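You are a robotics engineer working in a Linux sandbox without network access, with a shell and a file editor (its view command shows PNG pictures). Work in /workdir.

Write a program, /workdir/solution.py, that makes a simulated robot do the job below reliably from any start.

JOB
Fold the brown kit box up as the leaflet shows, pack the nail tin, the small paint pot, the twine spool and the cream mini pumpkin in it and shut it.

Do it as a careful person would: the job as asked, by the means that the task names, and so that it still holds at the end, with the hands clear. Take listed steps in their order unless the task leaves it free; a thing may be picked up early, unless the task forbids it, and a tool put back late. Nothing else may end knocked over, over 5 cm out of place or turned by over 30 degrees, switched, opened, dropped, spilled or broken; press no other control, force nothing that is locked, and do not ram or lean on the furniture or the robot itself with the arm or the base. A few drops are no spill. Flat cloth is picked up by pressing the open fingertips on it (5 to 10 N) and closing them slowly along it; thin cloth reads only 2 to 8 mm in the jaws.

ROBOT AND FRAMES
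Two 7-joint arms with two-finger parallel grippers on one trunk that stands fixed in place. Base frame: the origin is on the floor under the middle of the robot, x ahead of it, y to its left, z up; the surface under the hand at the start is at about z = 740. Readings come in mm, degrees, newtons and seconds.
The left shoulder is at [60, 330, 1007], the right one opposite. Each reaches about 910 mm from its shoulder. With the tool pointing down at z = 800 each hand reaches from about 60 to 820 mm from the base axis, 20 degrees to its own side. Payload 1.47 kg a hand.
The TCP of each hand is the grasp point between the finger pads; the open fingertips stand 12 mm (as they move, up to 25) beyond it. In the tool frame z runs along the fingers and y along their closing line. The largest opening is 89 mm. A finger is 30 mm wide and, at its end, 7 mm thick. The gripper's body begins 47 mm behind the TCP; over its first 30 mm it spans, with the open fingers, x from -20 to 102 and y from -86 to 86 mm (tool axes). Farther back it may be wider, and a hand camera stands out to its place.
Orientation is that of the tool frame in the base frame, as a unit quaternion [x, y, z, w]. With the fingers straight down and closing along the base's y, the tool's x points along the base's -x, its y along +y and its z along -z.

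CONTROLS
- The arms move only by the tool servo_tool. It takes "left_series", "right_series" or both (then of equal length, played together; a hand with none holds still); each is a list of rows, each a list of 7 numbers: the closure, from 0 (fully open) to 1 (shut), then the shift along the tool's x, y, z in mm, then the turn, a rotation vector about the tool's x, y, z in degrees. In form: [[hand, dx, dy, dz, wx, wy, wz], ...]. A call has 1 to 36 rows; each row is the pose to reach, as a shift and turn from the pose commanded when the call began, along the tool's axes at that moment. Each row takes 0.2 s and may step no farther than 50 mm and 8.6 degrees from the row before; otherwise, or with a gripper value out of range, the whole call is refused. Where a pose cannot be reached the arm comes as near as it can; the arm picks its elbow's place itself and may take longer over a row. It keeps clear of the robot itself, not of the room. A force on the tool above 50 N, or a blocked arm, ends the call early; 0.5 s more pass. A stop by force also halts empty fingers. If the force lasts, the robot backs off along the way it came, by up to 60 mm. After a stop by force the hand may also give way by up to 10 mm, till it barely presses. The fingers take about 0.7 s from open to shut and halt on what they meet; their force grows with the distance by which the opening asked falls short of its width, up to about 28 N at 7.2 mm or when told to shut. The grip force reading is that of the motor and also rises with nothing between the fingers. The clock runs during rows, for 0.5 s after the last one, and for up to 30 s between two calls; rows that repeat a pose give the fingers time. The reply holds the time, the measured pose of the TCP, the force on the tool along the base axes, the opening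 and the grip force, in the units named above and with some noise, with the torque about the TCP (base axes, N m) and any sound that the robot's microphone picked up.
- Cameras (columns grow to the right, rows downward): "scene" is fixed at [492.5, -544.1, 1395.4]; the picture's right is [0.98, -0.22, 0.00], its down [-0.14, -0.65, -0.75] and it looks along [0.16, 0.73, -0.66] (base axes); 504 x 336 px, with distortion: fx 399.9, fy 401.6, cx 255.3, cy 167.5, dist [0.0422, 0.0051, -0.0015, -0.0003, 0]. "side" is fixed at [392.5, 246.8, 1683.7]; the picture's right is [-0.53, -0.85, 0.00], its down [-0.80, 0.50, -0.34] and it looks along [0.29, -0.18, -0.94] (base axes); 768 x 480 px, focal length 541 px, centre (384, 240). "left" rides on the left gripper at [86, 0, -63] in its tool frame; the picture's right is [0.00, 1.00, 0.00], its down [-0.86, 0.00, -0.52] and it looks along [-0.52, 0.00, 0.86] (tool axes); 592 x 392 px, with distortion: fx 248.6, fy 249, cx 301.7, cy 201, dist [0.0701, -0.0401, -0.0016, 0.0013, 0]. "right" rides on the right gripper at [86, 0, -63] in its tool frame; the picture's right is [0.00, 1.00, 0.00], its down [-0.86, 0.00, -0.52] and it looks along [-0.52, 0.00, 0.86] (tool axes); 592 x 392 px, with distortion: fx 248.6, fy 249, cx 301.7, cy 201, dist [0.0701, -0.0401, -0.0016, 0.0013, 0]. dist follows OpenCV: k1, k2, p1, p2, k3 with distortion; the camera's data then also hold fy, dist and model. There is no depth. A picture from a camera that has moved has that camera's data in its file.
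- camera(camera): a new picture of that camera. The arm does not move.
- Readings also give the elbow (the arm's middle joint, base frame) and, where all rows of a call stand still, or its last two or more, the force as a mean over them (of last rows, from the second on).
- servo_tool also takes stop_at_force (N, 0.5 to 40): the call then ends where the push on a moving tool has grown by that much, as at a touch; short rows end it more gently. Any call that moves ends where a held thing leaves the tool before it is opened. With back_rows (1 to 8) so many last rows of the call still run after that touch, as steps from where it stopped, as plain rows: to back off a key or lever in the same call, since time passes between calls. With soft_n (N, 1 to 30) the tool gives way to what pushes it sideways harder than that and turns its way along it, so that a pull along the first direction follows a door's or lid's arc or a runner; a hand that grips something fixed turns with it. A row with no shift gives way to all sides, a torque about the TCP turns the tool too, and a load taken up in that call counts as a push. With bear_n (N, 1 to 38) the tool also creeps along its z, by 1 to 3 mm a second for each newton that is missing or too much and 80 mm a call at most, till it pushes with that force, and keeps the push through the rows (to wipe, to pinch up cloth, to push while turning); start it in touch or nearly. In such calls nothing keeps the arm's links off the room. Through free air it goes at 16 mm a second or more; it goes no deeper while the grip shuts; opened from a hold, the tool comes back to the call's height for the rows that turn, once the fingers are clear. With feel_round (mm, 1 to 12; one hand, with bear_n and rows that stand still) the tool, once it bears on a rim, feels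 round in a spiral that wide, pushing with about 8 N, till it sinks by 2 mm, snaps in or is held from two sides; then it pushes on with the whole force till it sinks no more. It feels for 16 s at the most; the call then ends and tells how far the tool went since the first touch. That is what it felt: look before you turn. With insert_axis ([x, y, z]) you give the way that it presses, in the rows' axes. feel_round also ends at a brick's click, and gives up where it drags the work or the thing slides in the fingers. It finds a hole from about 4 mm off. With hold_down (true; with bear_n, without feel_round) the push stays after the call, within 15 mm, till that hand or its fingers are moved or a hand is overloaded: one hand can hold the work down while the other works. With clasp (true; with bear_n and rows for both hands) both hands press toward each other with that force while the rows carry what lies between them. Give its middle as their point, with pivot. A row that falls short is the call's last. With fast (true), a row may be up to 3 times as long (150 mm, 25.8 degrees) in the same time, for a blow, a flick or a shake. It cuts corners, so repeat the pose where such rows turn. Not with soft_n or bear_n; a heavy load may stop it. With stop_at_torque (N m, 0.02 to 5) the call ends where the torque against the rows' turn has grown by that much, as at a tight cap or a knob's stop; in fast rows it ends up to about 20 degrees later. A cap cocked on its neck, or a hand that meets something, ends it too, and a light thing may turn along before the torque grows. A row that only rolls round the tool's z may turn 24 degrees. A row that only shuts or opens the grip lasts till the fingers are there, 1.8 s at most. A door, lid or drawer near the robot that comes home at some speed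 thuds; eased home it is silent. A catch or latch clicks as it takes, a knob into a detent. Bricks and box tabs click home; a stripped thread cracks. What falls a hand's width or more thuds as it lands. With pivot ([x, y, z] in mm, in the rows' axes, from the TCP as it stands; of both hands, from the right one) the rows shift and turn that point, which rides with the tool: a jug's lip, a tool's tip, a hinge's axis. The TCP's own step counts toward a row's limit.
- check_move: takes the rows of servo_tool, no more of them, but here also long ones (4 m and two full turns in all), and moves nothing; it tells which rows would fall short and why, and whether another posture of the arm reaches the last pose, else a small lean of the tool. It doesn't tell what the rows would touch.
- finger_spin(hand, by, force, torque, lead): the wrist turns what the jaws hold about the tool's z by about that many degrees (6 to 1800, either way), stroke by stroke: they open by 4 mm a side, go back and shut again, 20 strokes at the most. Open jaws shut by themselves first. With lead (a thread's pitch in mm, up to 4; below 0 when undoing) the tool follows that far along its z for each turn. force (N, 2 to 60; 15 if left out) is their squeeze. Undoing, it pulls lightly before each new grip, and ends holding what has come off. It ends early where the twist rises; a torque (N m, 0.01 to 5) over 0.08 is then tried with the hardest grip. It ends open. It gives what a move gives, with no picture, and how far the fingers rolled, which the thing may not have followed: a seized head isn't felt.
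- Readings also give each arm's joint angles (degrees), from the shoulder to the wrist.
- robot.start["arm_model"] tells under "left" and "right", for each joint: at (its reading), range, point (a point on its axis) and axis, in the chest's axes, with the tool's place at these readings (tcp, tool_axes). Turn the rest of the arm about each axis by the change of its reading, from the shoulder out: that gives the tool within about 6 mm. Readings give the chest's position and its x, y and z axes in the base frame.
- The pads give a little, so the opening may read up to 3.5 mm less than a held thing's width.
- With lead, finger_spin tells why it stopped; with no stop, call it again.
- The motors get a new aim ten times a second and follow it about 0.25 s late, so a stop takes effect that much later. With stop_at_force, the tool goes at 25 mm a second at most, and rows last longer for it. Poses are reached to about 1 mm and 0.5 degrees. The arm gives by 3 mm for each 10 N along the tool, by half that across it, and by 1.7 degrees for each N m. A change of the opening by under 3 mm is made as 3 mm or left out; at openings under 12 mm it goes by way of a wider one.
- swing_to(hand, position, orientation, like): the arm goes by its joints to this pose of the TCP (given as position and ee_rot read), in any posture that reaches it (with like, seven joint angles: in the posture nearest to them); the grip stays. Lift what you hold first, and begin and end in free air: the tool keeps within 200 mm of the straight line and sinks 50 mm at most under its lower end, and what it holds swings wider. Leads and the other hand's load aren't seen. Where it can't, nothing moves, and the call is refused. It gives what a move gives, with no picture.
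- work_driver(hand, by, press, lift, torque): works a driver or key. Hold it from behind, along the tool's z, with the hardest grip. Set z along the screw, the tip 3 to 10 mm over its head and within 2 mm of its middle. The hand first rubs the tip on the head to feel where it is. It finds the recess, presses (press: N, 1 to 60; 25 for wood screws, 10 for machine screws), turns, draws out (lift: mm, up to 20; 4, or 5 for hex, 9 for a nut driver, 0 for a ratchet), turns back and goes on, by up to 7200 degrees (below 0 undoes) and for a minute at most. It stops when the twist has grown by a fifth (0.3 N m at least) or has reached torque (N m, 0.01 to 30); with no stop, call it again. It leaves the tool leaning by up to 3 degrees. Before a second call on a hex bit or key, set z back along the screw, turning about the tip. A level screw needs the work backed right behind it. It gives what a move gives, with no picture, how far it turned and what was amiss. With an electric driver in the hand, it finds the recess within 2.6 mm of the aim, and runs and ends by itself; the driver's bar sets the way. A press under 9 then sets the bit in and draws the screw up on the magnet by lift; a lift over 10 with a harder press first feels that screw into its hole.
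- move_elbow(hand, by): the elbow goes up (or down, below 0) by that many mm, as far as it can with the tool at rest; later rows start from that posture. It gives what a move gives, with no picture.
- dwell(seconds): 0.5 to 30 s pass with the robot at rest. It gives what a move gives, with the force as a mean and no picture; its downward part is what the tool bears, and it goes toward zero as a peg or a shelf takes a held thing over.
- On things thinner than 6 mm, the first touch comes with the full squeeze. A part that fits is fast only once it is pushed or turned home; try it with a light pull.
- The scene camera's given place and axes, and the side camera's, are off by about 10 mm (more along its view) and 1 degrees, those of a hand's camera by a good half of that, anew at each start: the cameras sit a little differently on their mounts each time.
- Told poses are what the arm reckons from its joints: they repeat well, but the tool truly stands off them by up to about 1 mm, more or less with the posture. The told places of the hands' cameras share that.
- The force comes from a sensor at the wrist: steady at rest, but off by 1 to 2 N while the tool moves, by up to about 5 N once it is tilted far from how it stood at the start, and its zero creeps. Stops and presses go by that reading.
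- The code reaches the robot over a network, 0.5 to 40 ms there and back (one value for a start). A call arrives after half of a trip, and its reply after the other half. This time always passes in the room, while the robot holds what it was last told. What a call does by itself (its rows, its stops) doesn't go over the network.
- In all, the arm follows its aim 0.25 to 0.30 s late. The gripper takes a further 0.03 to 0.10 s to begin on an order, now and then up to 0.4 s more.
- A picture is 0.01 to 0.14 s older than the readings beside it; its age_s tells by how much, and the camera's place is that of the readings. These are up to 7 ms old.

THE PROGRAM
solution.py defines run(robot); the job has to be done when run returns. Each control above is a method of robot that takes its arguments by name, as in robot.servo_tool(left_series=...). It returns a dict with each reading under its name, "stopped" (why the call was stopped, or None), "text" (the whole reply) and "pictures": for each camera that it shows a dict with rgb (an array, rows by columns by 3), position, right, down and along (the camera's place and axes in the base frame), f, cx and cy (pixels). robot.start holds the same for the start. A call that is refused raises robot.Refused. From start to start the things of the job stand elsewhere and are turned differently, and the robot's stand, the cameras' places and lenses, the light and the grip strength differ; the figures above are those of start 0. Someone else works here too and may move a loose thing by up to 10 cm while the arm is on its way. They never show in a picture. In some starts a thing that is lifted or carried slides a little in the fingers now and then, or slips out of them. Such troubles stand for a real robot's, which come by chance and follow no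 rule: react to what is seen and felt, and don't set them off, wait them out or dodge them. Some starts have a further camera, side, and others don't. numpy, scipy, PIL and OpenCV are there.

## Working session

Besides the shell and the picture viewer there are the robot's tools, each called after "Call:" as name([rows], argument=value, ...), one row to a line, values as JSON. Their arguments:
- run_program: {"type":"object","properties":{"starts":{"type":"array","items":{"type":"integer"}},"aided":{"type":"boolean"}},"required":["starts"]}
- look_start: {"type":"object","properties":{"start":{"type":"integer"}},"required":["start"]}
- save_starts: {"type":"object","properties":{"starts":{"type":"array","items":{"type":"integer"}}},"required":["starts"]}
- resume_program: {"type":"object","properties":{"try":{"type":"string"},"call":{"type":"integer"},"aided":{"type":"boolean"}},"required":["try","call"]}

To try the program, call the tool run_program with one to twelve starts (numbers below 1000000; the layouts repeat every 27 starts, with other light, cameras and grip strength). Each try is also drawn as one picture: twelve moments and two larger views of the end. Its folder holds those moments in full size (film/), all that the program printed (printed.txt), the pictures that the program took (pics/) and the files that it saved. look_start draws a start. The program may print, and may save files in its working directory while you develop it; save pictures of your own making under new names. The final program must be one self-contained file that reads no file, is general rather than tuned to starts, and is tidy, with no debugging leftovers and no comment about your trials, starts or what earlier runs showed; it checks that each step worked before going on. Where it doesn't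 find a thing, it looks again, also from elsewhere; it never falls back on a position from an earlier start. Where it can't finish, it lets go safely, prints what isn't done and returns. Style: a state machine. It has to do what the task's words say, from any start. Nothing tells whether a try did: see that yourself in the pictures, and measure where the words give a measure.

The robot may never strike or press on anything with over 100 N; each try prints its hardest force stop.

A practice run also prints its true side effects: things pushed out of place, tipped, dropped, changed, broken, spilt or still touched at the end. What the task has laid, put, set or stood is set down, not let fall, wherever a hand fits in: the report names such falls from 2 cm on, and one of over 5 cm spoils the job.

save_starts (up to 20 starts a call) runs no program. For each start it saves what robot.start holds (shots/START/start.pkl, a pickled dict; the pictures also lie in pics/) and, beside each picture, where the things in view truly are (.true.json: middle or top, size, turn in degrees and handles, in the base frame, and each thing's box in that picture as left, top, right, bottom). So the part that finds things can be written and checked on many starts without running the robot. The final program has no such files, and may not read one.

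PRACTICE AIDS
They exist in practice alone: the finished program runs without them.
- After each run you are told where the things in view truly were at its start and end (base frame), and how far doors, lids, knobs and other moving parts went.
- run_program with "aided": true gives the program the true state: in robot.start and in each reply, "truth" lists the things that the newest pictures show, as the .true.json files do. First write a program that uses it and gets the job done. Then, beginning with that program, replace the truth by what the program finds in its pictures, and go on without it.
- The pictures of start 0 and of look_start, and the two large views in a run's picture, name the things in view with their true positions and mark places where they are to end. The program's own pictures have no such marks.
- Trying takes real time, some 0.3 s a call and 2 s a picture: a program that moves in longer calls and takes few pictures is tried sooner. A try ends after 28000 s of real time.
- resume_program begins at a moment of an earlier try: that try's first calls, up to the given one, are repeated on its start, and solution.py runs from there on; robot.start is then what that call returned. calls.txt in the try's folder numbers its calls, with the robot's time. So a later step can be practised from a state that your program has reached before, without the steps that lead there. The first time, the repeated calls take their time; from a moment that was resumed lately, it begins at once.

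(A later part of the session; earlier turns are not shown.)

```bash
cd /workdir && cat dev/a_base.py
```

```text
import re
from collections import Counter, namedtuple
from contextlib import suppress
from functools import partial
from itertools import combinations, product

import cv2
import numpy as np
from scipy.optimize import least_squares, linear_sum_assignment
from scipy.spatial.transform import Rotation

TABLE = 740.0
HANDS = ("left", "right")
U, V, Z = np.eye(3)
OPEN, WRIST, REACH = 88.9, 247.0, 690.0
SHOULDERS = {"left": np.array([60.0, 330.0]), "right": np.array([60.0, -330.0])}


class Trouble(Exception):
    """A step did not work."""


def require(condition, complaint):
    if not condition:
        raise Trouble(complaint)


# ---------------------------------------------------------------- geometry

def sind(degrees):
    return np.sin(np.radians(degrees))


def cosd(degrees):
    return np.cos(np.radians(degrees))


def unit(vector):
    vector = np.asarray(vector, float)
    return vector / np.linalg.norm(vector)


def turn(axis, degrees):
    return Rotation.from_rotvec(unit(axis) * np.radians(degrees)).as_matrix()


def bearing_of(vector):
    return np.degrees(np.arctan2(vector[1], vector[0]))


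def between(bearing, other):
    return abs((bearing - other + 180) % 360 - 180)


def leaning(toward, degrees):
    """The fingers' direction when the hand's top leans toward a level direction."""
    return -Z * cosd(degrees) - unit(toward) * sind(degrees)


def steps(first, last, most):
    return np.linspace(first, last, int(np.ceil(abs(last - first) / most)) + 1)


def fingertip(width):
    """How far the fingertips stand beyond the TCP at this opening."""
    return np.sqrt(55.0 ** 2 - (width / 2 - 9) ** 2) - 29.9


class Pose:
    """A TCP pose in the base frame, with the jaws' opening."""

    def __init__(self, position, axes, width):
        self.position, self.axes, self.width = np.array(position, float), np.array(axes, float), width

    def shifted(self, by):
        return Pose(self.position + by, self.axes, self.width)

    def back(self, distance):
        """Drawn back along the fingers."""
        return self.shifted(-distance * self.axes[:, 2])

    def opened(self, width):
        return Pose(self.position, self.axes, width)

    def height(self):
        """How high the fingertips are over the table."""
        return self.position[2] + self.axes[2, 2] * fingertip(self.width) - TABLE

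    def spin(self, other):
        return Rotation.from_matrix(self.axes.T @ other.axes).as_rotvec(degrees=True)

    def toward(self, other, part):
        return Pose(self.position + part * (other.position - self.position),
                    self.axes @ Rotation.from_rotvec(part * self.spin(other), degrees=True).as_matrix(),
                    self.width + part * (other.width - self.width))

    def longest_step(self, goal, done, pace):
        """The share of the way to a goal that the next row may cover."""
        distance, rise = np.linalg.norm(goal.position - self.position), goal.height() - self.height()
        if rise < distance / 2:
            pace = min(pace, np.interp(self.height() + done * rise, [75, 130], [13, 45]))
        return 1 / max(distance / pace, np.linalg.norm(self.spin(goal)) / 7.5, 1)


class Frame:
    """Axes on the table. For the box: u across it, v toward its lid, z up. It may be mirrored."""

    def __init__(self, x, y, heading, mirror=1):
        self.origin, self.heading, self.mirror = np.array([x, y, TABLE]), heading, mirror
        self.axes = turn(Z, heading) @ np.diag([1.0, mirror, 1.0])

    def to_base(self, points):
        return self.origin + np.asarray(points, float) @ self.axes.T

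    def moved(self, by, heading=0.0):
        return Frame(*self.to_base(by)[:2], self.heading + heading, self.mirror)

    def from_base(self, points):
        return (np.asarray(points, float) - self.origin) @ self.axes

    def pose(self, point, along, camera, width=0.0, finger=None):
        """Puts the fingertips' middle at a point, or the pad's end of the finger on the side `finger`."""
        z = unit(self.axes @ along)
        x = self.axes @ camera
        x = unit(x - z * (x @ z))
        y = np.cross(z, x)
        position = self.to_base(point) - z * fingertip(width)
        if finger is not None:
            position -= y * np.sign(y @ (self.axes @ finger)) * width / 2
        return Pose(position, np.column_stack([x, y, z]), width)


# ---------------------------------------------------------------- the arms

class Arms:
    """Moves the hands through poses and keeps the newest readings."""

    def __init__(self, robot):
        self.robot, self.reading = robot, robot.start
        self.aim = {hand: self.measured(hand) for hand in HANDS}
        self.carrying, self.bearing, self.clicks = None, None, 0

    def measured(self, hand):
        axes = Rotation.from_quat(self.reading[hand + "_ee_rot"]).as_matrix()
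        return Pose(self.reading[hand + "_position"], axes, self.width(hand))

    def width(self, hand):
        return float(np.clip(self.reading[hand + "_gripper_width"], 0, OPEN))

    def force(self, hand):
        return np.array(self.reading[hand + "_force"], float)

    def _rows(self, paths, pace):
        """Splits paths of equal length into rows that go in step. Near the table the hands go gently."""
        rows = {hand: [] for hand in paths}
        last = {hand: self.aim[hand] for hand in paths}
        for goals in zip(*paths.values()):
            goals, done = dict(zip(paths, goals)), 0.0
            parts = []
            while done < 1 - 1e-6:
                done += min(last[hand].longest_step(goal, done, pace) for hand, goal in goals.items())
                parts.append(done)
            for hand, goal in goals.items():
                rows[hand] += [last[hand].toward(goal, part / done) for part in parts]
            last = goals
        return rows

    def _row(self, hand, pose):
        start = self.aim[hand]
        closure = np.clip(1 - pose.width / OPEN, 0, 1)
        return [float(value) for value in (closure, *((pose.position - start.position) @ start.axes), *start.spin(pose))]

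    def move_both(self, paths, pace=45.0, **options):
        """Plays the paths; `pace` is the longest step of a row. Tells why it stopped, or None."""
        rows = self._rows(paths, pace)
        while any(rows.values()):
            series = {hand: [self._row(hand, pose) for pose in poses[:36]] for hand, poses in rows.items()}
            spun = np.max([np.linalg.norm(np.array(part)[:, 4:], axis=1) for part in series.values()], axis=0)
            count = int(np.argmax(spun > 90)) if spun.max() > 90 else len(spun)
            self.reading = self.robot.servo_tool(
                **{hand + "_series": part[:count] for hand, part in series.items()}, **options)
            self.clicks += sum(line.count("click") for line in self.reading["text"].splitlines() if "heard" in line)
            stopped, before = self.reading["stopped"], dict(self.aim)
            if not stopped:
                self.aim.update({hand: poses[count - 1] for hand, poses in rows.items()})
                if any(float(miss) > 10 for miss in re.findall(r"short by ([\d.]+) mm", self.reading["text"])):
                    self.aim.update({hand: self.measured(hand).opened(self.aim[hand].width) for hand in rows})
                    raise Trouble("a pose is out of reach")
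                rows = {hand: poses[count:] for hand, poses in rows.items()}
                continue
            for hand in rows if "as was asked" in stopped else HANDS:
                self.aim[hand] = self.measured(hand).opened(self.aim[hand].width)
            if "as was asked" in stopped:
                return stopped
            if "left the tool" not in stopped or self.carrying:
                raise Trouble(stopped)
            row = int(re.search(r"row (\d+)", stopped).group(1)) - 1
            left = len(next(iter(rows.values()))) - row
            rows = self._rows({hand: rows[hand][row:] if hand in rows else [before[hand]] * left for hand in HANDS}, pace)
        return None

    def move(self, hand, *poses, **options):
        return self.move_both({hand: list(poses)}, **options)

    def jaws(self, hand, width):
        return self.move(hand, self.aim[hand].opened(width))

    def bear(self, hand, force):
        """Presses straight down with this force and keeps pressing while the other hand works."""
        down = (-Z @ self.aim[hand].axes).tolist()
        self.move(hand, *[self.aim[hand]] * 7, bear_n=force, insert_axis=down, hold_down=True)
        self.bearing = hand

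    def ease(self):
        """Ends such a press."""
        hand, self.bearing = self.bearing, None
        self.move(hand, self.aim[hand].shifted(12 * Z), self.aim[hand].shifted(40 * Z))
        self.aim[hand] = self.measured(hand).opened(self.aim[hand].width)

    def wait(self, seconds):
        self.reading = self.robot.dwell(seconds=seconds)

    def posture(self, hand, pose):
        """Joint angles of a relaxed, elbow-up posture for a pose."""
        side = 1 if hand == "left" else -1
        wrist = pose.position - WRIST * pose.axes[:, 2]
        ahead, inward = wrist[0] - 60, 330 - side * wrist[1]
        bearing = bearing_of((ahead, inward))
        camera = bearing_of((pose.axes[0, 0], -side * pose.axes[1, 0]))
        reach = np.hypot(ahead, inward)
        shoulder = np.interp(reach, [300, 600, 700], [-8, 38, 60])
        elbow = np.interp(reach, [300, 600, 700], [163, 95, 55])
        return [bearing, shoulder, 0.0, elbow, 0.0, 180 - shoulder - elbow, (bearing - camera + 180) % 360 - 180]

    def twisted(self, hand):
        """Whether the wrist has flipped over on its way."""
        joints = self.reading[hand + "_joint angles"]
        return abs(joints[4]) > 95 or joints[5] < 0

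    def swing(self, hand, pose):
        orientation = Rotation.from_matrix(pose.axes).as_quat()
        try:
            self.reading = self.robot.swing_to(hand=hand, position=pose.position.tolist(), orientation=orientation.tolist(),
                                               like=[float(angle) for angle in self.posture(hand, pose)])
        except self.robot.Refused:
            self.move(hand, pose.opened(self.aim[hand].width))
        else:
            self.aim[hand] = self.measured(hand).opened(self.aim[hand].width)
```

```bash
cd /workdir && cat dev/b_eyes.py dev/b_things.py
```

```text
# ---------------------------------------------------------------- the box's shape

SIDE_HINGE, END_HINGE, EAR_HINGE, CARD, WALL = 86.5, 81.5, 78.3, 3.0, 48.0


def both_halves(half):
    return half + [(-u, v) for u, v in half[::-1]]


def cut_blank():
    """The flat blank's panels: name -> (parent, a point on the crease, the way out from it, outline)."""
    panels = {
        "bottom": (None, (0, 0), (0, 1), both_halves([(86.5, -81.5), (86.5, 81.5)])),
        "front wall": ("bottom", (0, -81.5), (0, -1), both_halves([(87, -81.5), (87, -129.5)])),
        "wall top": ("front wall", (0, -129.5), (0, -1), both_halves([(87, -129.5), (87, -136.2)])),
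        "inner wall": ("wall top", (0, -136.2), (0, -1), both_halves(
            [(83.5, -136.2), (80.5, -182), (64, -182), (62, -185), (32, -185), (30, -182)])),
        "back wall": ("bottom", (0, 81.5), (0, 1), both_halves([(85, 81.5), (85, 129.7)])),
        "lid": ("back wall", (0, 129.7), (0, 1), both_halves([(82, 129.7), (82, 282.8)])),
        "flap": ("lid", (0, 282.8), (0, 1), both_halves([(75.5, 282.8), (65.5, 323)])),
    }
    for name, sign in (("near", -1), ("far", 1)):
        def sided(outline):
            return [(sign * u, v) for u, v in outline]

        panels[name + " side"] = ("bottom", (sign * 86.5, 0), (sign, 0),
                                  sided([(86.5, -78.3), (135, -78.3), (135, 78.3), (86.5, 78.3)]))
        for end, out, tip in (("front", -1, 138.3), ("back", 1, 133)):
            ear = [(89.5, 78.3), (132, 78.3), (132, tip - 16), (122, tip), (93, tip), (89.5, tip - 4)]
            panels[f"{name} {end} ear"] = (name + " side", (0, out * 78.3), (0, out),
                                           sided([(u, out * v) for u, v in ear]))
        panels[name + " wing"] = ("lid", (sign * 82, 0), (sign, 0), sided(
            [(82, 137), (92, 141), (101, 147), (111, 162), (122, 181), (122, 263), (82, 276)]))
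    return panels


PANELS = cut_blank()


def rim_points(outline, spacing=5.0):
    """Points along an outline, halfway through the card, and the outline's direction at each."""
    points, directions = [], []
    corners = np.column_stack([outline, np.full(len(outline), CARD / 2)])
    for first, last in zip(corners, np.roll(corners, -1, axis=0)):
        count = max(int(np.linalg.norm(last - first) / spacing), 1)
        for part in (np.arange(count) + 0.5) / count:
            points.append(first + part * (last - first))
            directions.append(unit(last - first))
    return np.array(points), np.array(directions)


RIMS = {name: rim_points(panel[3]) for name, panel in PANELS.items()}


def fold_up(frame, angles):
    """Where the panels are at these angles: name -> (matrix, shift), from the flat blank to the base frame."""
    placed = {None: (frame.axes, frame.origin)}
    for name, (parent, crease, out, _) in PANELS.items():
        matrix, shift = placed[parent]
        fold, pivot = turn((out[1], -out[0], 0), angles.get(name, 0)), np.array([*crease, CARD / 2])
        placed[name] = (matrix @ fold, shift + matrix @ (pivot - fold @ pivot))
    del placed[None]
    return placed


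# ---------------------------------------------------------------- pictures

class View:
    """A picture, where it was taken from, and how its camera sits wrong on its mount."""

    def __init__(self, camera, picture, error, balance):
        self.camera, self.error = camera, error
        self.position = np.array(picture["position"], float)
        self.axes = np.column_stack([picture[axis] for axis in ("right", "down", "along")])
        self.focal = np.array([picture["f"], picture.get("fy", picture["f"])])
        self.centre = np.array([picture["cx"], picture["cy"]])
        self.distortion = np.array(picture.get("dist", np.zeros(5)), float)
        self.rgb = cv2.GaussianBlur(picture["rgb"].astype(np.float32), (0, 0), 0.7) * np.float32(balance)

    def place(self, error=None):
        error = self.error if error is None else error
        return self.position + self.axes @ error[:3], self.axes @ Rotation.from_rotvec(error[3:], degrees=True).as_matrix()

    def project(self, points, error=None):
        position, axes = self.place(error)
        local = (np.asarray(points, float) - position) @ axes
        x, y = np.moveaxis(np.clip(local[..., :2] / np.maximum(local[..., 2:], 1), -1.7, 1.7), -1, 0)
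        k1, k2, p1, p2, k3 = self.distortion
        r = np.minimum(x * x + y * y, 2.4)
        gain = 1 + r * (k1 + r * (k2 + r * k3))
        bent = [x * gain + 2 * p1 * x * y + p2 * (r + 2 * x * x), y * gain + p1 * (r + 2 * y * y) + 2 * p2 * x * y]
        return np.stack(bent, axis=-1) * self.focal + self.centre

    def on_level(self, pixels, height):
        """The points at this height over the table that these pixels show."""
        position, axes = self.place()
        flat = cv2.undistortPoints(((pixels - self.centre) / self.focal).reshape(-1, 1, 2), np.eye(3), self.distortion)
        rays = np.column_stack([flat.reshape(-1, 2), np.ones(len(pixels))]) @ axes.T
        return position + rays * (TABLE + height - position[2]) / np.minimum(rays[:, 2:], -0.01)

    def shows(self, pixels, margin=3):
        return np.all((pixels > margin) & (pixels < np.array(self.rgb.shape[1::-1]) - 1 - margin), axis=-1)

    def colours(self, pixels):
        return cv2.remap(self.rgb, pixels.astype(np.float32), None, cv2.INTER_LINEAR)

    def silhouette(self, placed):
        mask = np.zeros(self.rgb.shape[:2], np.uint8)
        for name, (matrix, shift) in placed.items():
            for face in (-CARD / 2, CARD / 2):
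                pixels = self.project((RIMS[name][0] + face * Z) @ matrix.T + shift)
                cv2.fillPoly(mask, [np.round(8 * pixels).astype(np.int32)], 1, shift=3)
        return mask


def greenness(rgb):
    return (rgb[..., 1] - rgb[..., 0]) / (rgb[..., 1] + 10)


def warmth(rgb):
    return (rgb[..., 0] - rgb[..., 2]) / (rgb[..., 1] + 10)


def is_table(rgb):
    return (greenness(rgb) > 0.05) & (rgb[..., 1] > 45) & (warmth(rgb) < 0.14)


def is_card(rgb):
    return (warmth(rgb) > 0.17) & (greenness(rgb) < 0.05) & (rgb[..., 0] > 70)


def table_grid(step, height=0.0, near=330, far=1000, right=-520, left=640):
    x, y = np.meshgrid(np.arange(near, far, step), np.arange(right, left, step), indexing="ij")
    return np.stack([x, y, np.full(x.shape, TABLE + height)], axis=-1).astype(float)


class Eyes:
    """Takes pictures and fits the box's model to them."""

    def __init__(self, robot):
        self.robot = robot
        self.cameras = list(robot.start["pictures"])
        self.errors = {camera: np.zeros(6) for camera in self.cameras}
        self.balance = {}
        self.edge = None

    def view(self, camera, picture=None):
        picture = picture or self.robot.camera(camera=camera)["pictures"][camera]
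        if camera not in self.balance:
            raw = View(camera, picture, self.errors[camera], 1)
            pixels = raw.project(table_grid(12, 0, 460, 860, -230, 370))
            rgb = raw.colours(pixels)[raw.shows(pixels)]
            rgb = rgb[(rgb[:, 1] > 60) & (rgb[:, 1] < 245) & (rgb[:, 1] > 1.03 * rgb[:, 2])]
            if len(rgb) < 150:
                return raw
            table = np.median(rgb[greenness(rgb) > np.percentile(greenness(rgb), 80) - 0.03], axis=0)
            self.balance[camera] = np.array([0.89, 1, 0.87]) * table[1] / table
        return View(camera, picture, self.errors[camera], self.balance[camera])

    def rough_box(self, views, angles, mirrors=(1, -1), step=4):
        """Slides the box's shape over a map of the table. The result is good to a centimetre or two."""
        grid = table_grid(step, CARD, 150, 1050, -600, 750)
        green, card = np.zeros((2, *grid.shape[:2]), np.float32)
        for view in views:
            rgb = view.colours(view.project(grid))
            green, card = green + is_table(rgb), card + is_card(rgb)
        evidence = (card - green) / np.maximum(card + green, 1)
        evidence[grid[..., 0] < 400] = 0
        best, half = (-np.inf,), 352 // step
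        for heading in range(-60, 61, 4):
            for mirror in mirrors:
                shape = np.zeros((2 * half + 1,) * 2, np.uint8)
                for name, (matrix, shift) in fold_up(Frame(0, 0, heading, mirror), angles).items():
                    corners = (RIMS[name][0] @ matrix.T + shift)[:, 1::-1]
                    cv2.fillPoly(shape, [np.round(corners / step + half).astype(np.int32)], 1)
                ring = cv2.dilate(shape, np.ones((11, 11), np.uint8)) - shape
                weights = np.float32(shape / shape.sum() - ring / ring.sum())
                score = cv2.filter2D(evidence, -1, weights, borderType=cv2.BORDER_CONSTANT)
                peak = np.unravel_index(score.argmax(), score.shape)
                if score[peak] > best[0]:
                    best = (score[peak], Frame(*grid[peak][:2], heading, mirror))
        self.score = best[0]  #dev
        return best[1] if best[0] > 0.6 else None

    def outline(self, view, placed, reach):
        """Looks for the card's outline near where the model puts it, up to `reach` mm away.

        Gives a list of (panel, points on the flat blank, outward normals, pixels found, mm per pixel), and how
        many points were looked for on each panel.
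        """
        mask, matches, sought = view.silhouette(placed), [], {}
        for name, (matrix, shift) in placed.items():
            flat, directions = RIMS[name]
            points = flat @ matrix.T + shift
            pixels = view.project(points)
            along = view.project(points + directions @ matrix.T) - pixels
            normals = along[:, ::-1] * [1, -1] / (np.linalg.norm(along, axis=1, keepdims=True) + 1e-9)
            scale = (points - view.position) @ view.axes[:, 2] / view.focal[0]

            def covered(distance):
                spots = pixels + normals * (distance * (1.5 + 2.5 / scale))[:, None]
                return cv2.remap(mask, spots[None].astype(np.float32), None, cv2.INTER_NEAREST)[0] > 0

            ahead, behind = covered(1), covered(-1)
            keep = (ahead != behind) & ~np.where(ahead, covered(-2.2), covered(2.2)) & view.shows(pixels, 6) & (scale > 0.2)
            normals = normals * np.where(ahead, -1, 1)[:, None]
            face = np.sign(np.sum((view.project(points + matrix[:, 2]) - pixels) * normals, axis=1))
            flat = flat + CARD / 2 * face[:, None] * Z
            flat, normals, scale = flat[keep], normals[keep], scale[keep]
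            if not keep.any():
                continue
            pixels = view.project(flat @ matrix.T + shift)
            span = int(2 * max(reach / np.median(scale), 2.5)) + 5
            offsets = np.arange(-span, span + 1) / 2
            rgb = view.colours(pixels[:, None] + offsets[:, None] * normals[:, None])
            over_floor = view.on_level(pixels + 3 * normals, 0)[:, :1] < (self.edge.origin[0] if self.edge else 0)
            tan = rgb[..., 0] - rgb[..., 2] + 0.5 * over_floor * rgb[..., 0]
            drop = tan[:, :-4] - tan[:, 4:]
            valid = is_card(rgb[:, :-8]) & (rgb[:, 8:, 1] > 45) & (over_floor | is_table(rgb[:, 8:]))
            merit = drop[:, 2:-2] * valid * np.exp(-(offsets[4:-4] / span * 2) ** 2 / 2)
            rows, peak = np.arange(len(flat)), merit.argmax(axis=1) + 2
            before, at, after = (drop[rows, peak + shift] for shift in (-1, 0, 1))
            found = offsets[peak + 2] + np.clip((before - after) / np.minimum(before - 2 * at + after, -1e-3), -1, 1) / 4
            good = merit.max(axis=1) > 12
            sought[name] = len(flat)
            matches.append((name, flat[good], normals[good], (pixels + found[:, None] * normals)[good], scale[good]))
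        return matches, sought

    def fit(self, views, frame, angles, creases=(), calibrate=(), reaches=(14, 7, 4)):
        """Moves the box, the named creases and the named cameras' mounts till the model's outline meets the pictures.

        Gives the frame, the angles, and for each view the share of the outline that was met.
        """
        def unpack(x):
            moved = Frame(*(frame.origin[:2] + x[:2]), frame.heading + x[2], frame.mirror)
            folded = {**angles, **{name: angles.get(name, 0) + by for name, by in zip(creases, x[3:])}}
            return moved, folded, dict(zip(calibrate, x[3 + len(creases):].reshape(-1, 6)))

        def misses(x):
            moved, folded, errors = unpack(x)
            placed, gaps = fold_up(moved, folded), []
            for view, (matches, _) in zip(views, outlines):
                points = [flat @ placed[name][0].T + placed[name][1] for name, flat, *_ in matches]
                normals, pixels = (np.concatenate([match[k] for match in matches] + [np.zeros((0, 2))]) for k in (2, 3))
                seen = view.project(np.concatenate(points + [np.zeros((0, 3))]), errors.get(view.camera))
                gaps.append(np.sum((seen - pixels) * normals, axis=1))
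            return gaps

        x = np.concatenate([np.zeros(3 + len(creases)), *[self.errors[camera] for camera in calibrate]])
        slack = np.array([60, 60, 20] + [40] * len(creases) + [6, 6, 8, 0.7, 0.7, 0.7] * len(calibrate))
        for reach in reaches:
            outlines = [self.outline(view, fold_up(*unpack(x)[:2]), reach) for view in views]
            x = least_squares(lambda x: np.concatenate([*misses(x), x / slack]), x, loss="cauchy",
                              f_scale=max(reach / 6, 0.7), x_scale=slack, max_nfev=12, diff_step=None).x
            for camera, error in unpack(x)[2].items():
                self.errors[camera][:] = error
        met = [np.sum(np.abs(gaps) < 1.3) / max(sum(sought.values()), 1) for gaps, (_, sought) in zip(misses(x), outlines)]
        return *unpack(x)[:2], met

    def support(self, views, frame, angles):
        """How well the pictures bear out the model: outline points that are met count for it, the others against."""
        outlines = [self.outline(view, fold_up(frame, angles), 4) for view in views]
        return sum(sum(len(match[1]) for match in matches) - 0.3 * sum(sought.values()) for matches, sought in outlines)

    def likeliest(self, views, frame, angles, crease, others):
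        """A crease's expected angle, unless the pictures clearly speak for one of the others."""
        supports = {angle: self.support(views, frame, {**angles, crease: angle}) for angle in others}
        supports[angles.get(crease, 0)] = self.support(views, frame, angles) + 25
        return max(supports, key=supports.get)

    def find_edge(self, views):
        """The table's near edge, as a frame on it with its first axis pointing in over the table."""
        points = []
        for view in views:
            grid = table_grid(1, 0, 340, 500, -220, 380)[:, ::6]
            pixels = view.project(grid)
            rgb, shown = view.colours(pixels), view.shows(pixels)
            green = cv2.blur(greenness(rgb), (1, 3))
            rise = (green[6:] - green[:-6]) * (is_table(rgb[6:]) & ~is_card(rgb[:-6]) | is_table(rgb[6:]) & (rgb[:-6, :, 1] < 0.85 * rgb[6:, :, 1]))
            rise *= shown[6:] & shown[:-6] & (rgb[:-6, :, 1] > 45)
            for column in np.flatnonzero(rise.max(axis=0) > 0.08):
                peak = rise[:, column].argmax()
                near = slice(max(peak - 4, 0), peak + 5)
                weights = np.maximum(rise[near, column] - rise[peak, column] / 2, 0)
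                points.append(np.average(grid[3:-3][near, column, :2], axis=0, weights=weights))
        if len(points) < 30:
            return None
        x, y = np.array(points).T
        start = x[np.argmax((np.abs(x - x[:, None]) < 4).sum(axis=1))]
        at, slope = least_squares(lambda line: line[0] + line[1] * y - x, [start, 0], loss="cauchy").x
        return Frame(at, 0, -np.degrees(np.arctan(slope)))


# ---------------------------------------------------------------- the things to pack

Size = namedtuple("Size", "radius height rim")  # rim: the height of the outline that shows from above
THINGS = {
    "nail tin": Size(24.5, 26.0, 26.0),
    "small paint pot": Size(20.0, 35.0, 35.0),
    "twine spool": Size(22.5, 34.0, 34.0),
    "cream mini pumpkin": Size(22.5, 33.0, 21.0),
}
CELL = 1.5
Fall = namedtuple("Fall", "score place level tilt bearing")  # level: of its foot; tilt and bearing: of its axis


def ramp(value, none, full):
    return np.clip((value - none) / (full - none), 0, 1)


def round_mean(image, inner, outer, pattern=np.ones_like):
    """The mean of a map over a ring about each cell; `pattern` weighs it by the direction."""
    reach = int(outer / CELL) + 1
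    x, y = np.mgrid[-reach:reach + 1, -reach:reach + 1] * CELL
    ring = ramp(np.hypot(x, y), inner - CELL, inner) * ramp(np.hypot(x, y), outer + CELL, outer)
    return cv2.filter2D(np.float32(image), -1, np.float32(ring * pattern(np.arctan2(y, x)) / ring.sum()))


def grid_about(place, reach):
    return table_grid(CELL, 0, place[0] - reach, place[0] + reach, place[1] - reach, place[1] + reach)


def apart(grid, places):
    """The cells that lie clear of things standing at these places."""
    clear = np.ones(grid.shape[:-1], bool)
    for place in places:
        clear &= np.linalg.norm(grid[..., :2] - place, axis=-1) > 32
    return clear


def likeness(view, name, grid, in_box):
    """For each cell of a grid on the table: how much the picture looks like this thing standing there."""
    radius, _, rim = THINGS[name]
    pixels = view.project(grid + rim * Z)
    rgb = view.colours(pixels)
    dx, dy = np.gradient(np.dstack([np.log(rgb[..., 1] + 15), 4 * greenness(rgb), warmth(rgb)]), axis=(0, 1))
    strongest = cv2.dilate((dx * dx + dy * dy).sum(axis=2), np.ones((3, 3), np.uint8)) + 0.0006
    score = (round_mean((dx * dx - dy * dy).sum(axis=2) / strongest, radius, radius, lambda a: np.cos(2 * a))
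             + round_mean(2 * (dx * dy).sum(axis=2) / strongest, radius, radius, lambda a: np.sin(2 * a)))
    score *= ramp(round_mean(view.shows(pixels) & (rgb[..., 0] > 55), 0, radius), 0.75, 0.9)
    ground = is_table(rgb) | (rgb.min(axis=2) > 235) | in_box
    score *= ramp(round_mean(ground, radius + 8, radius + 18), 0.15, 0.4)
    warm = round_mean(warmth(rgb), 9, radius - 5)
    if name == "twine spool":
        return score * ramp(warm, 0.22, 0.32) * ramp(warm, 1.1, 0.9)
    top = warmth(view.colours(view.project(grid + 31 * Z)))
    stem = ramp(cv2.dilate(round_mean(top, 0, 2.5), np.ones((5, 5), np.uint8)) - round_mean(top, 8, 13), 0.08, 0.2)
    pale = ramp(warm, 0.3, 0.2) * ramp(round_mean(is_table(rgb) & (rgb[..., 1] < 190), 0, radius - 4), 0.6, 0.3)
    return score * pale * (0.3 + stem if name == "cream mini pumpkin" else 1 - 0.7 * stem)


def find_things(views, names, grid, box, taken=(), least=0.45):
    """The places (x, y) of the named things that these pictures show on the table or in the box."""
    in_box = np.all(np.abs(box.from_base(grid)[..., :2]) < 110, axis=-1)
    maps = np.array([np.max([likeness(view, name, grid, in_box) for view in views], axis=0) for name in names])
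    maps *= apart(grid, taken)
    best, spots = maps.max(axis=0), []
    while best.max() > least and len(spots) < 8:
        distance = np.linalg.norm(grid - grid[np.unravel_index(best.argmax(), best.shape)], axis=-1)
        spots.append(distance < 9)
        best[distance < 36] = 0
    scores = np.array([[scored[spot].max() for spot in spots] for scored in maps]).reshape(len(names), -1)
    found = {}
    for row, column in zip(*linear_sum_assignment(scores, maximize=True)):
        if scores[row, column] > least:
            weights = np.maximum(maps[row] - 0.8 * scores[row, column], 0)[spots[column]]
            found[names[row]] = np.average(grid[spots[column]][:, :2], axis=0, weights=weights)
            DBG[names[row]]=scores[row,column]  #dev
    return found


def edge_map(view):
    """For each pixel: the cosine and sine of twice its edge's angle, and 1 unless a black finger hides it."""
    dy, dx = np.gradient(np.dstack([np.log(view.rgb[..., 1] + 15), warmth(view.rgb)]), axis=(0, 1))
    edges = np.dstack([(dx * dx - dy * dy).sum(axis=2), 2 * (dx * dy).sum(axis=2)])
    edges = cv2.GaussianBlur(edges / ((dx * dx + dy * dy).sum(axis=2, keepdims=True) + 0.0004), (0, 0), 0.6)
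    hidden = (view.rgb[..., 0] < 70) & (warmth(view.rgb) < 0.25)
    shown = 1 - cv2.dilate(np.float32(hidden), np.ones((7, 7), np.uint8))
    return np.dstack([edges * shown[..., None], shown])


def contour(name, axis, sight):
    """Points about a thing's middle that make its outline when seen along these lines, and the outline's way at each."""
    radius, half = THINGS[name].radius, THINGS[name].height / 2
    side = np.cross(axis, sight + 1e-6)
    side /= np.linalg.norm(side, axis=1, keepdims=True)
    top, facing = np.cross(side, axis), (sight @ axis)[:, None]

    def ellipse(middle, other, last):
        return [(middle + radius * side * cosd(angle) + other * sind(angle), other / radius * cosd(angle) - side * sind(angle))
                for angle in range(15, last, 30)]

    if name == "cream mini pumpkin":
        steep = np.arctan2(facing / half, np.sum(sight * top, axis=1, keepdims=True) / radius)
        return ellipse(0, half * np.cos(steep) * axis - radius * np.sin(steep) * top, 360)
    front = np.sign(facing) * axis
    return (ellipse(half * front, radius * top, 360) + ellipse(-half * front, radius * top, 180)
            + [(part * half * front + end * (radius - 2) * side, front) for end in (-1, 1) for part in (-0.6, 0, 0.6)])


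def outline_fit(view, edges, name, middles, axis):
    """For a thing about this axis at each of these middles: how well the edges fit its outline, and how much of it shows."""
    offsets, tangents = np.array(contour(name, axis, view.position - middles)).swapaxes(0, 1)
    pixels = view.project(middles + offsets)
    way = view.project(middles + offsets + tangents) - pixels
    slope = 2 * np.arctan2(way[..., 1], way[..., 0])
    seen = cv2.remap(edges, pixels.astype(np.float32), None, cv2.INTER_LINEAR)
    return -np.mean(seen[..., 0] * np.cos(slope) + seen[..., 1] * np.sin(slope), axis=0), seen[..., 2].mean(axis=0)


def likely_cells(views, name, grid, card):
    """Every other cell of those that show a thing's colours and have the table or the card about them."""
    votes, seen = 0, 0
    for view in views:
        pixels = view.project(grid + 22 * Z)
        rgb = view.colours(pixels)
        on_card = cv2.remap(view.silhouette(card), pixels.astype(np.float32), None, cv2.INTER_NEAREST) > 0
        pale = (warmth(rgb) < 0.36) & ((greenness(rgb) < 0.04) | (rgb.min(axis=2) > 205))
        coloured = {"twine spool": is_card(rgb), "small paint pot": pale | (warmth(rgb) > 1)}.get(name, pale)
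        shown = rgb[..., 0] > 55
        votes += shown & (round_mean(coloured, 0, 12) > 0.4) & (round_mean(is_table(rgb) | on_card, 34, 46) > 0.45)
        seen += shown
    return grid[::2, ::2][(votes > 0.3 * seen)[::2, ::2]]


def find_fallen(views, name, cells, levels, tilts=(0, 90), count=1):
    """The likeliest ways in which a thing stands, leans or lies over these cells, best first."""
    radius, height, _ = THINGS[name]
    feet = np.concatenate([cells + level * Z for level in levels])
    if not len(feet):
        return []
    feet = feet[::len(feet) // 30000 + 1]
    ways = [(tilt, bearing) for tilt in tilts for bearing in range(0, {0: 1, 90: 180}.get(tilt, 360), 15)]
    edges, fits = [edge_map(view) for view in views], []
    for tilt, bearing in ways:
        axis = turn(Z, bearing) @ (U * sind(tilt) + Z * cosd(tilt))
        middles = feet + (radius * sind(tilt) + height / 2 * cosd(tilt)) * Z
        fit, shown = np.sum([outline_fit(view, edge, name, middles, axis) for view, edge in zip(views, edges)], axis=0)
        fits.append(fit / (shown + 0.5) - 0.05 * (0 < tilt < 90))
    fits, found = np.array(fits), []
    for _ in range(count):
        way, cell = np.unravel_index(fits.argmax(), fits.shape)
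        found.append(Fall(fits[way, cell], feet[cell, :2], feet[cell, 2] - TABLE, *ways[way]))
        fits[:, np.linalg.norm((feet - feet[cell])[:, :2], axis=1) < 30] = 0
    return found


def clash(fall, other):
    return np.linalg.norm(fall.place - other.place) < 32 and abs(fall.level - other.level) < 20
DBG={}  #dev
```

```bash
cd /workdir && sed -n 1,420p dev/c_job.py
```

```text
# ---------------------------------------------------------------- the job

CLEAR, HIGH, FINGER = 115.0, 215.0, 8.0
INSIDE_EDGE, PACKING_X, CARRY, GRIP = 46.0, 510.0, 82.0, 26.0
SIDES = {-1: "near", 1: "far"}
SLOTS = [np.array([u, v, CARD]) for u in (-37.0, 37.0) for v in (-22.0, 34.0)]
SPOTS = [np.array([u, v, CARD]) for u in range(-52, 53, 4) for v in range(-42, 47, 4)]
LID_STANDS = [*product(range(10, 91, 8), (0, 12, 24, 36)), *product([90], (48, 60, 68, 76, 90))]  # back wall, lid
HAND_SHAPE = [(0, 8, 15), (5, 14, 15), (35, 16, 15), (52, 28, 15), (62, 50, 102)]  # behind the tips, outside the pads, toward the camera


def nearer_hand(place):
    return "left" if place[1] > 0 else "right"


def tilt_to_reach(away, heading):
    """How far a hand with this heading must lean back to reach a place that lies so far from its shoulder."""
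    wrists = {tilt: away - WRIST * sind(tilt) * np.array([cosd(heading), sind(heading)]) for tilt in range(0, 45, 2)}
    return min([tilt for tilt, wrist in wrists.items() if np.linalg.norm(wrist) < REACH], default=45)


def distance_to(points, place):
    return np.linalg.norm(points[:, :2] - place[:2], axis=1).min()


def hand_room(pose, tops):
    """How far the hand, with the space between its fingers, stays from what stands under these points."""
    x, y, z = ((np.concatenate([tops - depth * Z for depth in range(0, 41, 10)]) - pose.position) @ pose.axes).T
    return min(np.max([z - fingertip(pose.width) + behind, np.abs(y) - pose.width / 2 - outside, x - ahead, -x - 15], axis=0).min()
               for behind, outside, ahead in HAND_SHAPE)


class Grasp(namedtuple("Grasp", "name hand heading tilt across gap aside higher")):
    """A way to hold a thing that is `across` wide. The pads may sit aside of its middle, or higher than usual."""

    @property
    def wide(self):
        return self.across + 2 * self.gap

    def pose(self, frame, foot, toward, width):
        """The pose that holds the thing standing at this point, low enough for the pads to lie on its widest part."""
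        along, upward = leaning(toward, self.tilt), leaning(toward, self.tilt + 90)
        raised = max(3.5 + 15 * sind(self.tilt) - 15 + 9 * cosd(self.tilt), 0) / max(sind(self.tilt), 0.1)
        tips = foot + (15 + self.higher) * Z + self.aside * toward + 9 * along + raised * upward
        return frame.pose(tips, along, -toward, self.across).opened(width)


class Job:
    """The states of the job. Each is a method that gives the next state's name, or raises Trouble."""

    def __init__(self, robot):
        self.robot, self.arms, self.eyes = robot, Arms(robot), Eyes(robot)
        self.box, self.angles, self.fixed_cameras = None, {}, []
        self.things, self.packed, self.astray, self.fallen = {}, {}, {}, {}
        self.grasps, self.missed, self.blocked, self.steepest = [], [], [], None
        self.pressed, self.failures, self.interrupted = {}, Counter(), None

    # ------------------------------------------------------------ small moves

    @property
    def lid_hand(self):
        return HANDS[self.box.mirror < 0]

    @property
    def front_hand(self):
        return HANDS[self.box.mirror > 0]

    @property
    def grasp(self):
        return self.grasps[-1]

    def outward(self, hand):
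        """The direction along the box toward this hand's end."""
        return V if hand == self.lid_hand else -V

    def by_edge(self, inside, y):
        """The box's frame when it lies square to the table's edge, its middle this far inside it."""
        edge = self.eyes.edge
        return Frame(*edge.to_base(inside * U + y * V)[:2], edge.heading, self.box.mirror)

    def card_points(self, frame):
        """The outlines of the box's panels when it lies at this frame."""
        return np.concatenate([RIMS[name][0] @ matrix.T + shift for name, (matrix, shift) in fold_up(frame, self.angles).items()])

    def room(self, frame, places):
        """How far the card at this frame stays from the nearest of some places."""
        card = self.card_points(frame)
        return min([distance_to(card, place) for place in places], default=np.inf)

    def work_place(self, inside):
        """A place at the table's edge where both hands reach the box well and it keeps clear of the things."""
        frames = [self.by_edge(inside, y * self.box.mirror) for y in range(-65, 40, 10)]
        return max(frames, key=lambda frame: min(self.room(frame, self.things.values()), 52))

    def pinch(self, hand, pose, what):
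        self.arms.move(hand, pose.opened(0))
        require(self.arms.width(hand) > 1.2, f"the fingers missed the {what}")

    def press(self, poses, force):
        """Goes down to poses that just touch, then on till each hand bears this force, straight down."""
        arms = self.arms
        arms.move_both({hand: [pose.shifted(10 * Z)] for hand, pose in poses.items()})
        free = {hand: arms.force(hand) for hand in poses}
        offsets = {hand: np.array([-0.1, 0, -0.55]) * force for hand in poses}
        for _ in range(5):
            arms.move_both({hand: [pose.shifted(offsets[hand])] for hand, pose in poses.items()}, pace=8)
            self.pressed.update(offsets)
            borne = {hand: arms.force(hand) - free[hand] for hand in poses}
            if all(f[2] > 0.85 * force and np.hypot(*f[:2]) < 0.5 + 0.07 * force for f in borne.values()):
                return
            for hand, f in borne.items():
                offsets[hand] = offsets[hand] + np.append(0.6 * f[:2], -np.clip((force - f[2]) / 1.6, -3, 6))
        require(min(f[2] for f in borne.values()) > force / 2, "there is nothing under the fingers to press on")

    def rise(self, *hands, height=CLEAR):
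        """Eases off what the hands press on and takes them straight up."""
        paths = {}
        for hand in hands:
            eased = self.arms.aim[hand].shifted(-self.pressed.pop(hand, 0 * Z))
            tips = eased.height()
            if tips < height - 1:
                paths[hand] = [eased, eased.shifted(min(5, height - tips) * Z), eased.shifted((height - tips) * Z)]
        if paths:
            self.arms.move_both(paths)

    def travel(self, hand, pose, swing=False):
        """Goes through free air. Where the hand has far to turn it swings by the joints, high above everything."""
        if swing or np.linalg.norm(self.arms.aim[hand].spin(pose)) > 100 or self.arms.twisted(hand):
            self.rise(hand, height=HIGH)
            self.arms.swing(hand, pose.shifted(max(HIGH - pose.height(), 0) * Z))
        self.arms.move(hand, pose)

    def park(self, hand):
        self.rise(hand, height=140)
        self.travel(hand, Frame(430, SHOULDERS[hand][1], 0).pose(HIGH * Z, -Z, U, OPEN))

    def holding_pose(self, frame, hand, u, away):
        out = self.outward(hand)
        return frame.pose(u * U + away * out + 6.5 * Z, leaning(out, 30), U)

    def hold_down(self, hand, u=0.0, away=32.0):
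        """Holds the box's bottom down with shut fingers that lean out of the other hand's way."""
        pose = self.holding_pose(self.box, hand, u, away)
        self.travel(hand, pose.shifted(CLEAR * Z))
        self.press({hand: pose}, 25)

    # ------------------------------------------------------------ looking

    def survey(self):
        """Finds the flat blank and the table's edge, and learns from them how the cameras really sit."""
        arms, eyes, again = self.arms, self.eyes, self.failures["survey"]
        for error in eyes.errors.values():
            error[:] = 0
        views = [eyes.view(camera, None if again else picture) for camera, picture in self.robot.start["pictures"].items()]
        rough = eyes.rough_box(views, {})
        middle = Frame(540, np.clip(rough.to_base(69 * V)[1], -90, 170) if rough else 50, 0)
        ends, height = {"left": V, "right": -V}, (210 + 50 * again) * Z
        for hand, out in ends.items():
            arms.swing(hand, middle.pose(170 * out + height, -Z, out, OPEN))
        views += [eyes.view(hand) for hand in HANDS]
        arms.move_both({hand: [middle.pose(50 * U + 140 * out + height, leaning(out, 20), U, OPEN)]
                        for hand, out in ends.items()})
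        views += [eyes.view(hand) for hand in HANDS]
        close = [view for view in views if view.camera in HANDS]
        rough, eyes.edge = eyes.rough_box(views, {}), eyes.find_edge(close)
        require(rough, "the flat box is not to be seen")
        box, _, met = eyes.fit(views, rough, {}, calibrate=eyes.cameras, reaches=(30, 20, 12, 7, 4))
        require(np.mean(met) > 0.45, "the flat box's outline is unclear")
        eyes.edge = eyes.find_edge(close)
        require(eyes.edge, "the table's edge is not to be seen")
        self.box = box
        self.fixed_cameras = [view.camera for view, share in zip(views, met) if view.camera not in HANDS and share > 0.4]
        seen = find_things(close, list(THINGS), table_grid(CELL, 0, 540, 940, -420, 540), box)
        self.things = {name: place for name, place in seen.items() if self.room(box, [place]) > 25}
        self.dev.compare('survey', met)  #dev
        self.dev.things()  #dev
        return "lay_out"

    def looking_pose(self, hand):
        out = self.outward(hand)
        return self.box.pose(40 * U + 30 * V + 150 * out + 180 * Z, leaning(out, 20), U, OPEN)

    def views(self):
        return [self.eyes.view(camera) for camera in (*HANDS, *self.fixed_cameras)]

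    def look(self, *creases, back_off=True):
        """Measures the box's place and these creases, and gives the pictures."""
        arms, eyes = self.arms, self.eyes
        if back_off:
            self.rise(*HANDS)
            arms.move_both({hand: [self.looking_pose(hand)] for hand in HANDS})
        views = self.views()
        self.dev.before(creases)  #dev
        box, angles, met = self.measure(views, self.box, creases, (14, 7, 4))
        if np.mean(met) < 0.36:
            rough = eyes.rough_box(views, self.angles, [box.mirror]) or self.box
            elsewhere = self.measure(views, rough, creases, (30, 20, 12, 7, 4))
            self.dev.note(f'searched {np.mean(met):.2f} {np.mean(elsewhere[2]):.2f} {np.linalg.norm(elsewhere[0].origin-box.origin):.0f}')  #dev
            if np.mean(elsewhere[2]) > np.mean(met) + 0.04:
                box, angles, met = elsewhere
        require(np.mean(met) > 0.18 and np.linalg.norm(box.origin - self.box.origin) < 250, "the box is not to be seen as it should be")
        self.box, self.angles = box, angles
        self.dev.compare('look', met)  #dev
        return views

    def measure(self, views, box, creases, reaches):
        box, angles, met = self.eyes.fit(views, box, self.angles, creases, reaches=reaches)
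        likeliest = dict(angles)
        for crease in creases:
            others = [angle for angle in range(0, 100, 12) if abs(angle - angles[crease]) > 17]
            likeliest[crease] = self.eyes.likeliest(views, box, likeliest, crease, others)
        return (box, angles, met) if likeliest == angles else self.eyes.fit(views, box, likeliest, creases)

    def check(self, least, crease):
        require(self.angles[crease] >= least, f"the {crease} stands at only {self.angles[crease]:.0f} degrees")

    def confirm(self, views, crease, *others):
        """Checks that a crease stands as it should, and not at one of these other angles."""
        box = self.eyes.fit(views, self.box, self.angles)[0]
        self.dev.confirm(views, box, crease, others)  #dev
        self.angles[crease] = self.eyes.likeliest(views, box, self.angles, crease, others)
        require(self.angles[crease] not in others, f"the {crease} is not where it should be")

    # ------------------------------------------------------------ the blank to the table's edge

    def drag(self, goal):
        """Slides the flat blank to another place with a hand on its front wall and one on its back wall."""
        arms, start = self.arms, self.box
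        poses = {hand: self.holding_pose(start, hand, 0, 108) for hand in HANDS}
        arms.move_both({hand: [pose.shifted(CLEAR * Z)] for hand, pose in poses.items()})
        self.press(poses, 10)
        count = max(np.linalg.norm(goal.origin - start.origin) / 14, abs(goal.heading - start.heading) / 4)
        frames = [Frame(*(start.origin + part * (goal.origin - start.origin))[:2],
                        start.heading + part * (goal.heading - start.heading), start.mirror)
                  for part in steps(0, 1, 1 / max(count, 1))]
        arms.move_both({hand: [self.holding_pose(frame, hand, 0, 108).shifted(self.pressed[hand]) for frame in frames]
                        for hand in HANDS})
        self.box = goal

    def lay_out(self):
        """Brings the blank to where its near side overhangs the table's edge, so that a finger gets under it."""
        goal = self.work_place(85)
        for _ in range(3):
            self.drag(goal)
            self.look()
            if np.linalg.norm(self.box.origin - goal.origin) < 12 and abs(self.box.heading - goal.heading) < 3.5:
                return "near_side"
        raise Trouble("the flat box does not follow the fingers")

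    # ------------------------------------------------------------ sides and ears

    def under_edge(self, hinge, out, length, angle, lean, camera, width=OPEN, bite=13.0):
        """The pose in which the outer pad bears a panel that stands at this angle: on its edge, later on its face."""
        along = out * cosd(angle) + Z * sind(angle)
        edge = hinge + Z * CARD / 2 + length * along + CARD / 2 * (out * sind(angle) - Z * cosd(angle))
        slope = along if angle > 90 - lean else -leaning(out, lean)
        return self.box.pose(edge - bite * slope, leaning(out, lean), camera, width, out)

    def near_side(self):
        """Lifts the overhanging side from below and creases it well past upright, as it springs back."""
        arms, hand = self.arms, self.front_hand

        def bearing(angle):
            return self.under_edge(-SIDE_HINGE * U - 45 * V, -U, 48.5, angle, 28, -V, bite=15)

        self.hold_down(self.lid_hand, 20)
        below = bearing(0).shifted(-13 * Z)
        above = below.back(70)
        self.travel(hand, above.shifted(60 * Z))
        arms.move(hand, above, below, *[bearing(angle) for angle in steps(0, 143, 9)])
        arms.wait(4)
        arms.move(hand, *[bearing(angle) for angle in steps(143, 62, 12)])
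        self.angles["near side"] = 77
        self.look("near side")
        self.check(66, "near side")
        return "far_side"

    def side_grip(self, frame, sign, angle, tilt=0.0, width=0.0):
        """A pose on the near (-1) or far (1) side at its angle, with the blank tipped over the table's edge."""
        tip = turn(V, -tilt)
        along = sign * U * cosd(angle) + Z * sind(angle)
        point = (INSIDE_EDGE + sign * SIDE_HINGE) * U - sign * 50 * V + Z * CARD / 2 + 21 * along
        return frame.pose(tip @ point - INSIDE_EDGE * U, -tip @ along, -sign * V, width)

    def far_side(self):
        """Tips the blank over the table's edge by its near side, which lifts the far side into the other hand."""
        arms, holder, hand = self.arms, self.lid_hand, self.front_hand
        angle, goal = self.angles["near side"], self.by_edge(INSIDE_EDGE, self.box.origin[1])
        grip = self.side_grip(self.box, -1, angle, width=30)
        astride = self.side_grip(goal, 1, 47, 17, OPEN)
        self.travel(hand, astride.shifted(50 * Z + 8 * goal.axes[:, 0]))
        self.travel(holder, grip.back(90))
        arms.move(holder, grip)
        self.pinch(holder, self.side_grip(self.box, -1, angle), "near side")
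        arms.move(holder, self.side_grip(goal, -1, angle), self.side_grip(goal, -1, angle, 17), pace=15)
        self.box = goal
        arms.move(hand, astride.shifted(8 * goal.axes[:, 0]), astride)
        self.pinch(hand, self.side_grip(goal, 1, 47, 17), "far side")
        free = self.side_grip(goal, -1, angle, 17, 36)
        arms.move(holder, free)
        arms.move(holder, free.back(55), self.side_grip(goal, -1, 90, 0, 36).shifted(goal.axes @ (130 * V + 110 * Z)))
        arms.move(hand, *[self.side_grip(goal, 1, angle) for angle in steps(64, 136, 7)])
        arms.wait(2)
        arms.move(hand, *[self.side_grip(goal, 1, angle) for angle in steps(129, 84, 7)])
        arms.jaws(hand, 30)
        self.angles["far side"] = 77
        self.look("near side", "far side")
        self.check(66, "far side")
        return "ears"

    def fold_ear(self, hand, sign, fold=146):
        """Takes an ear between the fingers and turns it about its crease."""
        arms, out, side = self.arms, self.outward(hand), self.angles[SIDES[sign] + " side"]

        def on_ear(angle, width, tilt=88.0):
            up = sign * U * cosd(tilt) + Z * sind(tilt)
            along = out * cosd(angle) + (Z * cosd(tilt) - sign * U * sind(tilt)) * sind(angle)
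            point = sign * SIDE_HINGE * U + EAR_HINGE * out + 26 * up + 41 * along
            return self.box.pose(point, -up, -sign * along, width)

        first = on_ear(0, 34, side)
        self.travel(hand, first.back(65))
        arms.move(hand, first)
        self.pinch(hand, on_ear(0, 0, side), "ear")
        arms.move(hand, *[on_ear(angle, 0) for angle in steps(0, fold, 7)])
        require(arms.width(hand) > 1.2, "the ear slipped out of the fingers")
        arms.wait(3)
        arms.move(hand, *[on_ear(angle, 0) for angle in steps(fold, fold - 49, 7)], on_ear(fold - 56, 0, side))
        arms.jaws(hand, 30)
        self.rise(hand, height=90)

    def ears(self):
        for end, hand, holder in (("front", self.front_hand, self.lid_hand), ("back", self.lid_hand, self.front_hand)):
            flat = {sign: f"{side} {end} ear" for sign, side in SIDES.items() if not self.angles.get(f"{side} {end} ear")}
            if flat:
                self.hold_down(holder, 15, 48)
                for sign, ear in flat.items():
                    self.fold_ear(hand, sign)
                    self.angles[ear] = 83
                views = self.look("near side", "far side")
                for ear in flat.values():
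                    self.confirm(views, ear, 0)
        return "front_wall"

    # ------------------------------------------------------------ the front wall

    def front_wall(self):
        """Lifts the front wall by its overhanging corner and creases it."""
        arms, hand = self.arms, self.front_hand

        def bearing(angle):
            across = np.interp(angle, [20, 60], [-70, -20])
            return self.under_edge(-END_HINGE * V + across * U, -V, 102, angle, 40, U, 40, 15)

        self.hold_down(self.lid_hand, 0, 42)
        below = bearing(0).shifted(-8 * Z)
        above = below.back(60)
        self.travel(hand, above.shifted(50 * Z))
        arms.move(hand, above, below)
        arms.move(hand, *[bearing(angle) for angle in steps(0, 92, 7)])
        arms.wait(2)
        arms.move(hand, *[bearing(angle) for angle in steps(92, 40, 13)])
        arms.move(hand, bearing(40).back(50))
        self.angles["front wall"] = 46
        self.look("near side", "far side", "front wall")
        self.check(33, "front wall")
        return "inner_wall"

    def hold_sides(self):
        """Lays the open fingers across both back ears and presses them down, which stands both sides upright."""
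        arms, hand, along = self.arms, self.lid_hand, leaning(V, 80)

        def on_ears(height, width):
            return self.box.pose(84 * V + (height + 15) * Z + 22 * along, along, Z, width)

        self.travel(hand, on_ears(CLEAR, OPEN))
        arms.move(hand, on_ears(66, OPEN))
        arms.move(hand, on_ears(50, OPEN), pace=5)
        arms.move(hand, on_ears(42, 80), pace=2)
        arms.jaws(hand, OPEN)
        arms.bear(hand, 24)
        self.angles.update({"near side": 92, "far side": 92})
        self.look("near side", "far side", "front wall", back_off=False)

    def behind_wall(self, angle):
        """The pose in which the back of the shut fingers bears the front wall at this angle."""
        pose = self.under_edge(-END_HINGE * V + 15 * U, -V, 102, angle, 40, U, 0, 15)
        return pose.shifted(self.box.axes @ (-7 * (V * cosd(40) + Z * sind(40))))

    def roll_pose(self, roll):
        """The leading fingertip on the inner wall, rolled over by this angle; the other finger backs the front wall."""
        def direction(angle):
            return V * sind(angle) + Z * cosd(angle)

        reach = np.interp(roll, [0, 60, 90, 120, 180], [38, 46, 42, 37, 40])
        point = (-END_HINGE * V + (CARD / 2 + WALL) * Z + 6.7 * direction(min(0.85 * roll, 88))
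                 + reach * direction(roll) + CARD / 2 * direction(roll - 90) - V * np.interp(roll, [50, 80], [7, 0]))
        lean = np.interp(roll, [90, 120, 150, 170], [40, 27, 10, 0])
        backing = -END_HINGE - np.interp(roll, [100, 150], [4, 1.5])
        width = (point[1] - backing) / cosd(lean) if roll > 85 else 66
        return self.box.pose(point + 15 * U, leaning(-V, lean), U, width, V)

    def inner_wall(self):
        """Rolls the inner wall over the front ears and presses the wall's top till both tabs click into their slots."""
        arms, hand, presser = self.arms, self.front_hand, self.lid_hand
        self.hold_sides()
        first = self.angles["front wall"] - 24
        arms.move(hand, self.behind_wall(first).shifted(self.box.axes @ (-45 * V + 55 * Z)), self.behind_wall(first))
        arms.move(hand, *[self.behind_wall(wall) for wall in steps(first, 80, 10)], self.roll_pose(0))
        arms.move(hand, *[self.roll_pose(roll) for roll in steps(0, 180, 4)])
        arms.jaws(hand, 0)
        self.dev.angles('shut', presser)  #dev
        require(6 < arms.width(hand) < 14, "the inner wall did not roll in")
        arms.ease()
        self.rise(presser, height=125)
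        top = self.box.pose(-40 * U - 82 * V + 59 * Z, leaning((-0.7, 0.7, 0), 45), U + V)
        self.travel(presser, top.shifted(self.box.axes @ (-20 * U + 110 * V + 65 * Z)))
        arms.move(presser, top.shifted(self.box.axes @ (-20 * U + 70 * V + 40 * Z)), top.shifted(15 * Z))
        self.press({presser: top}, 24)
```

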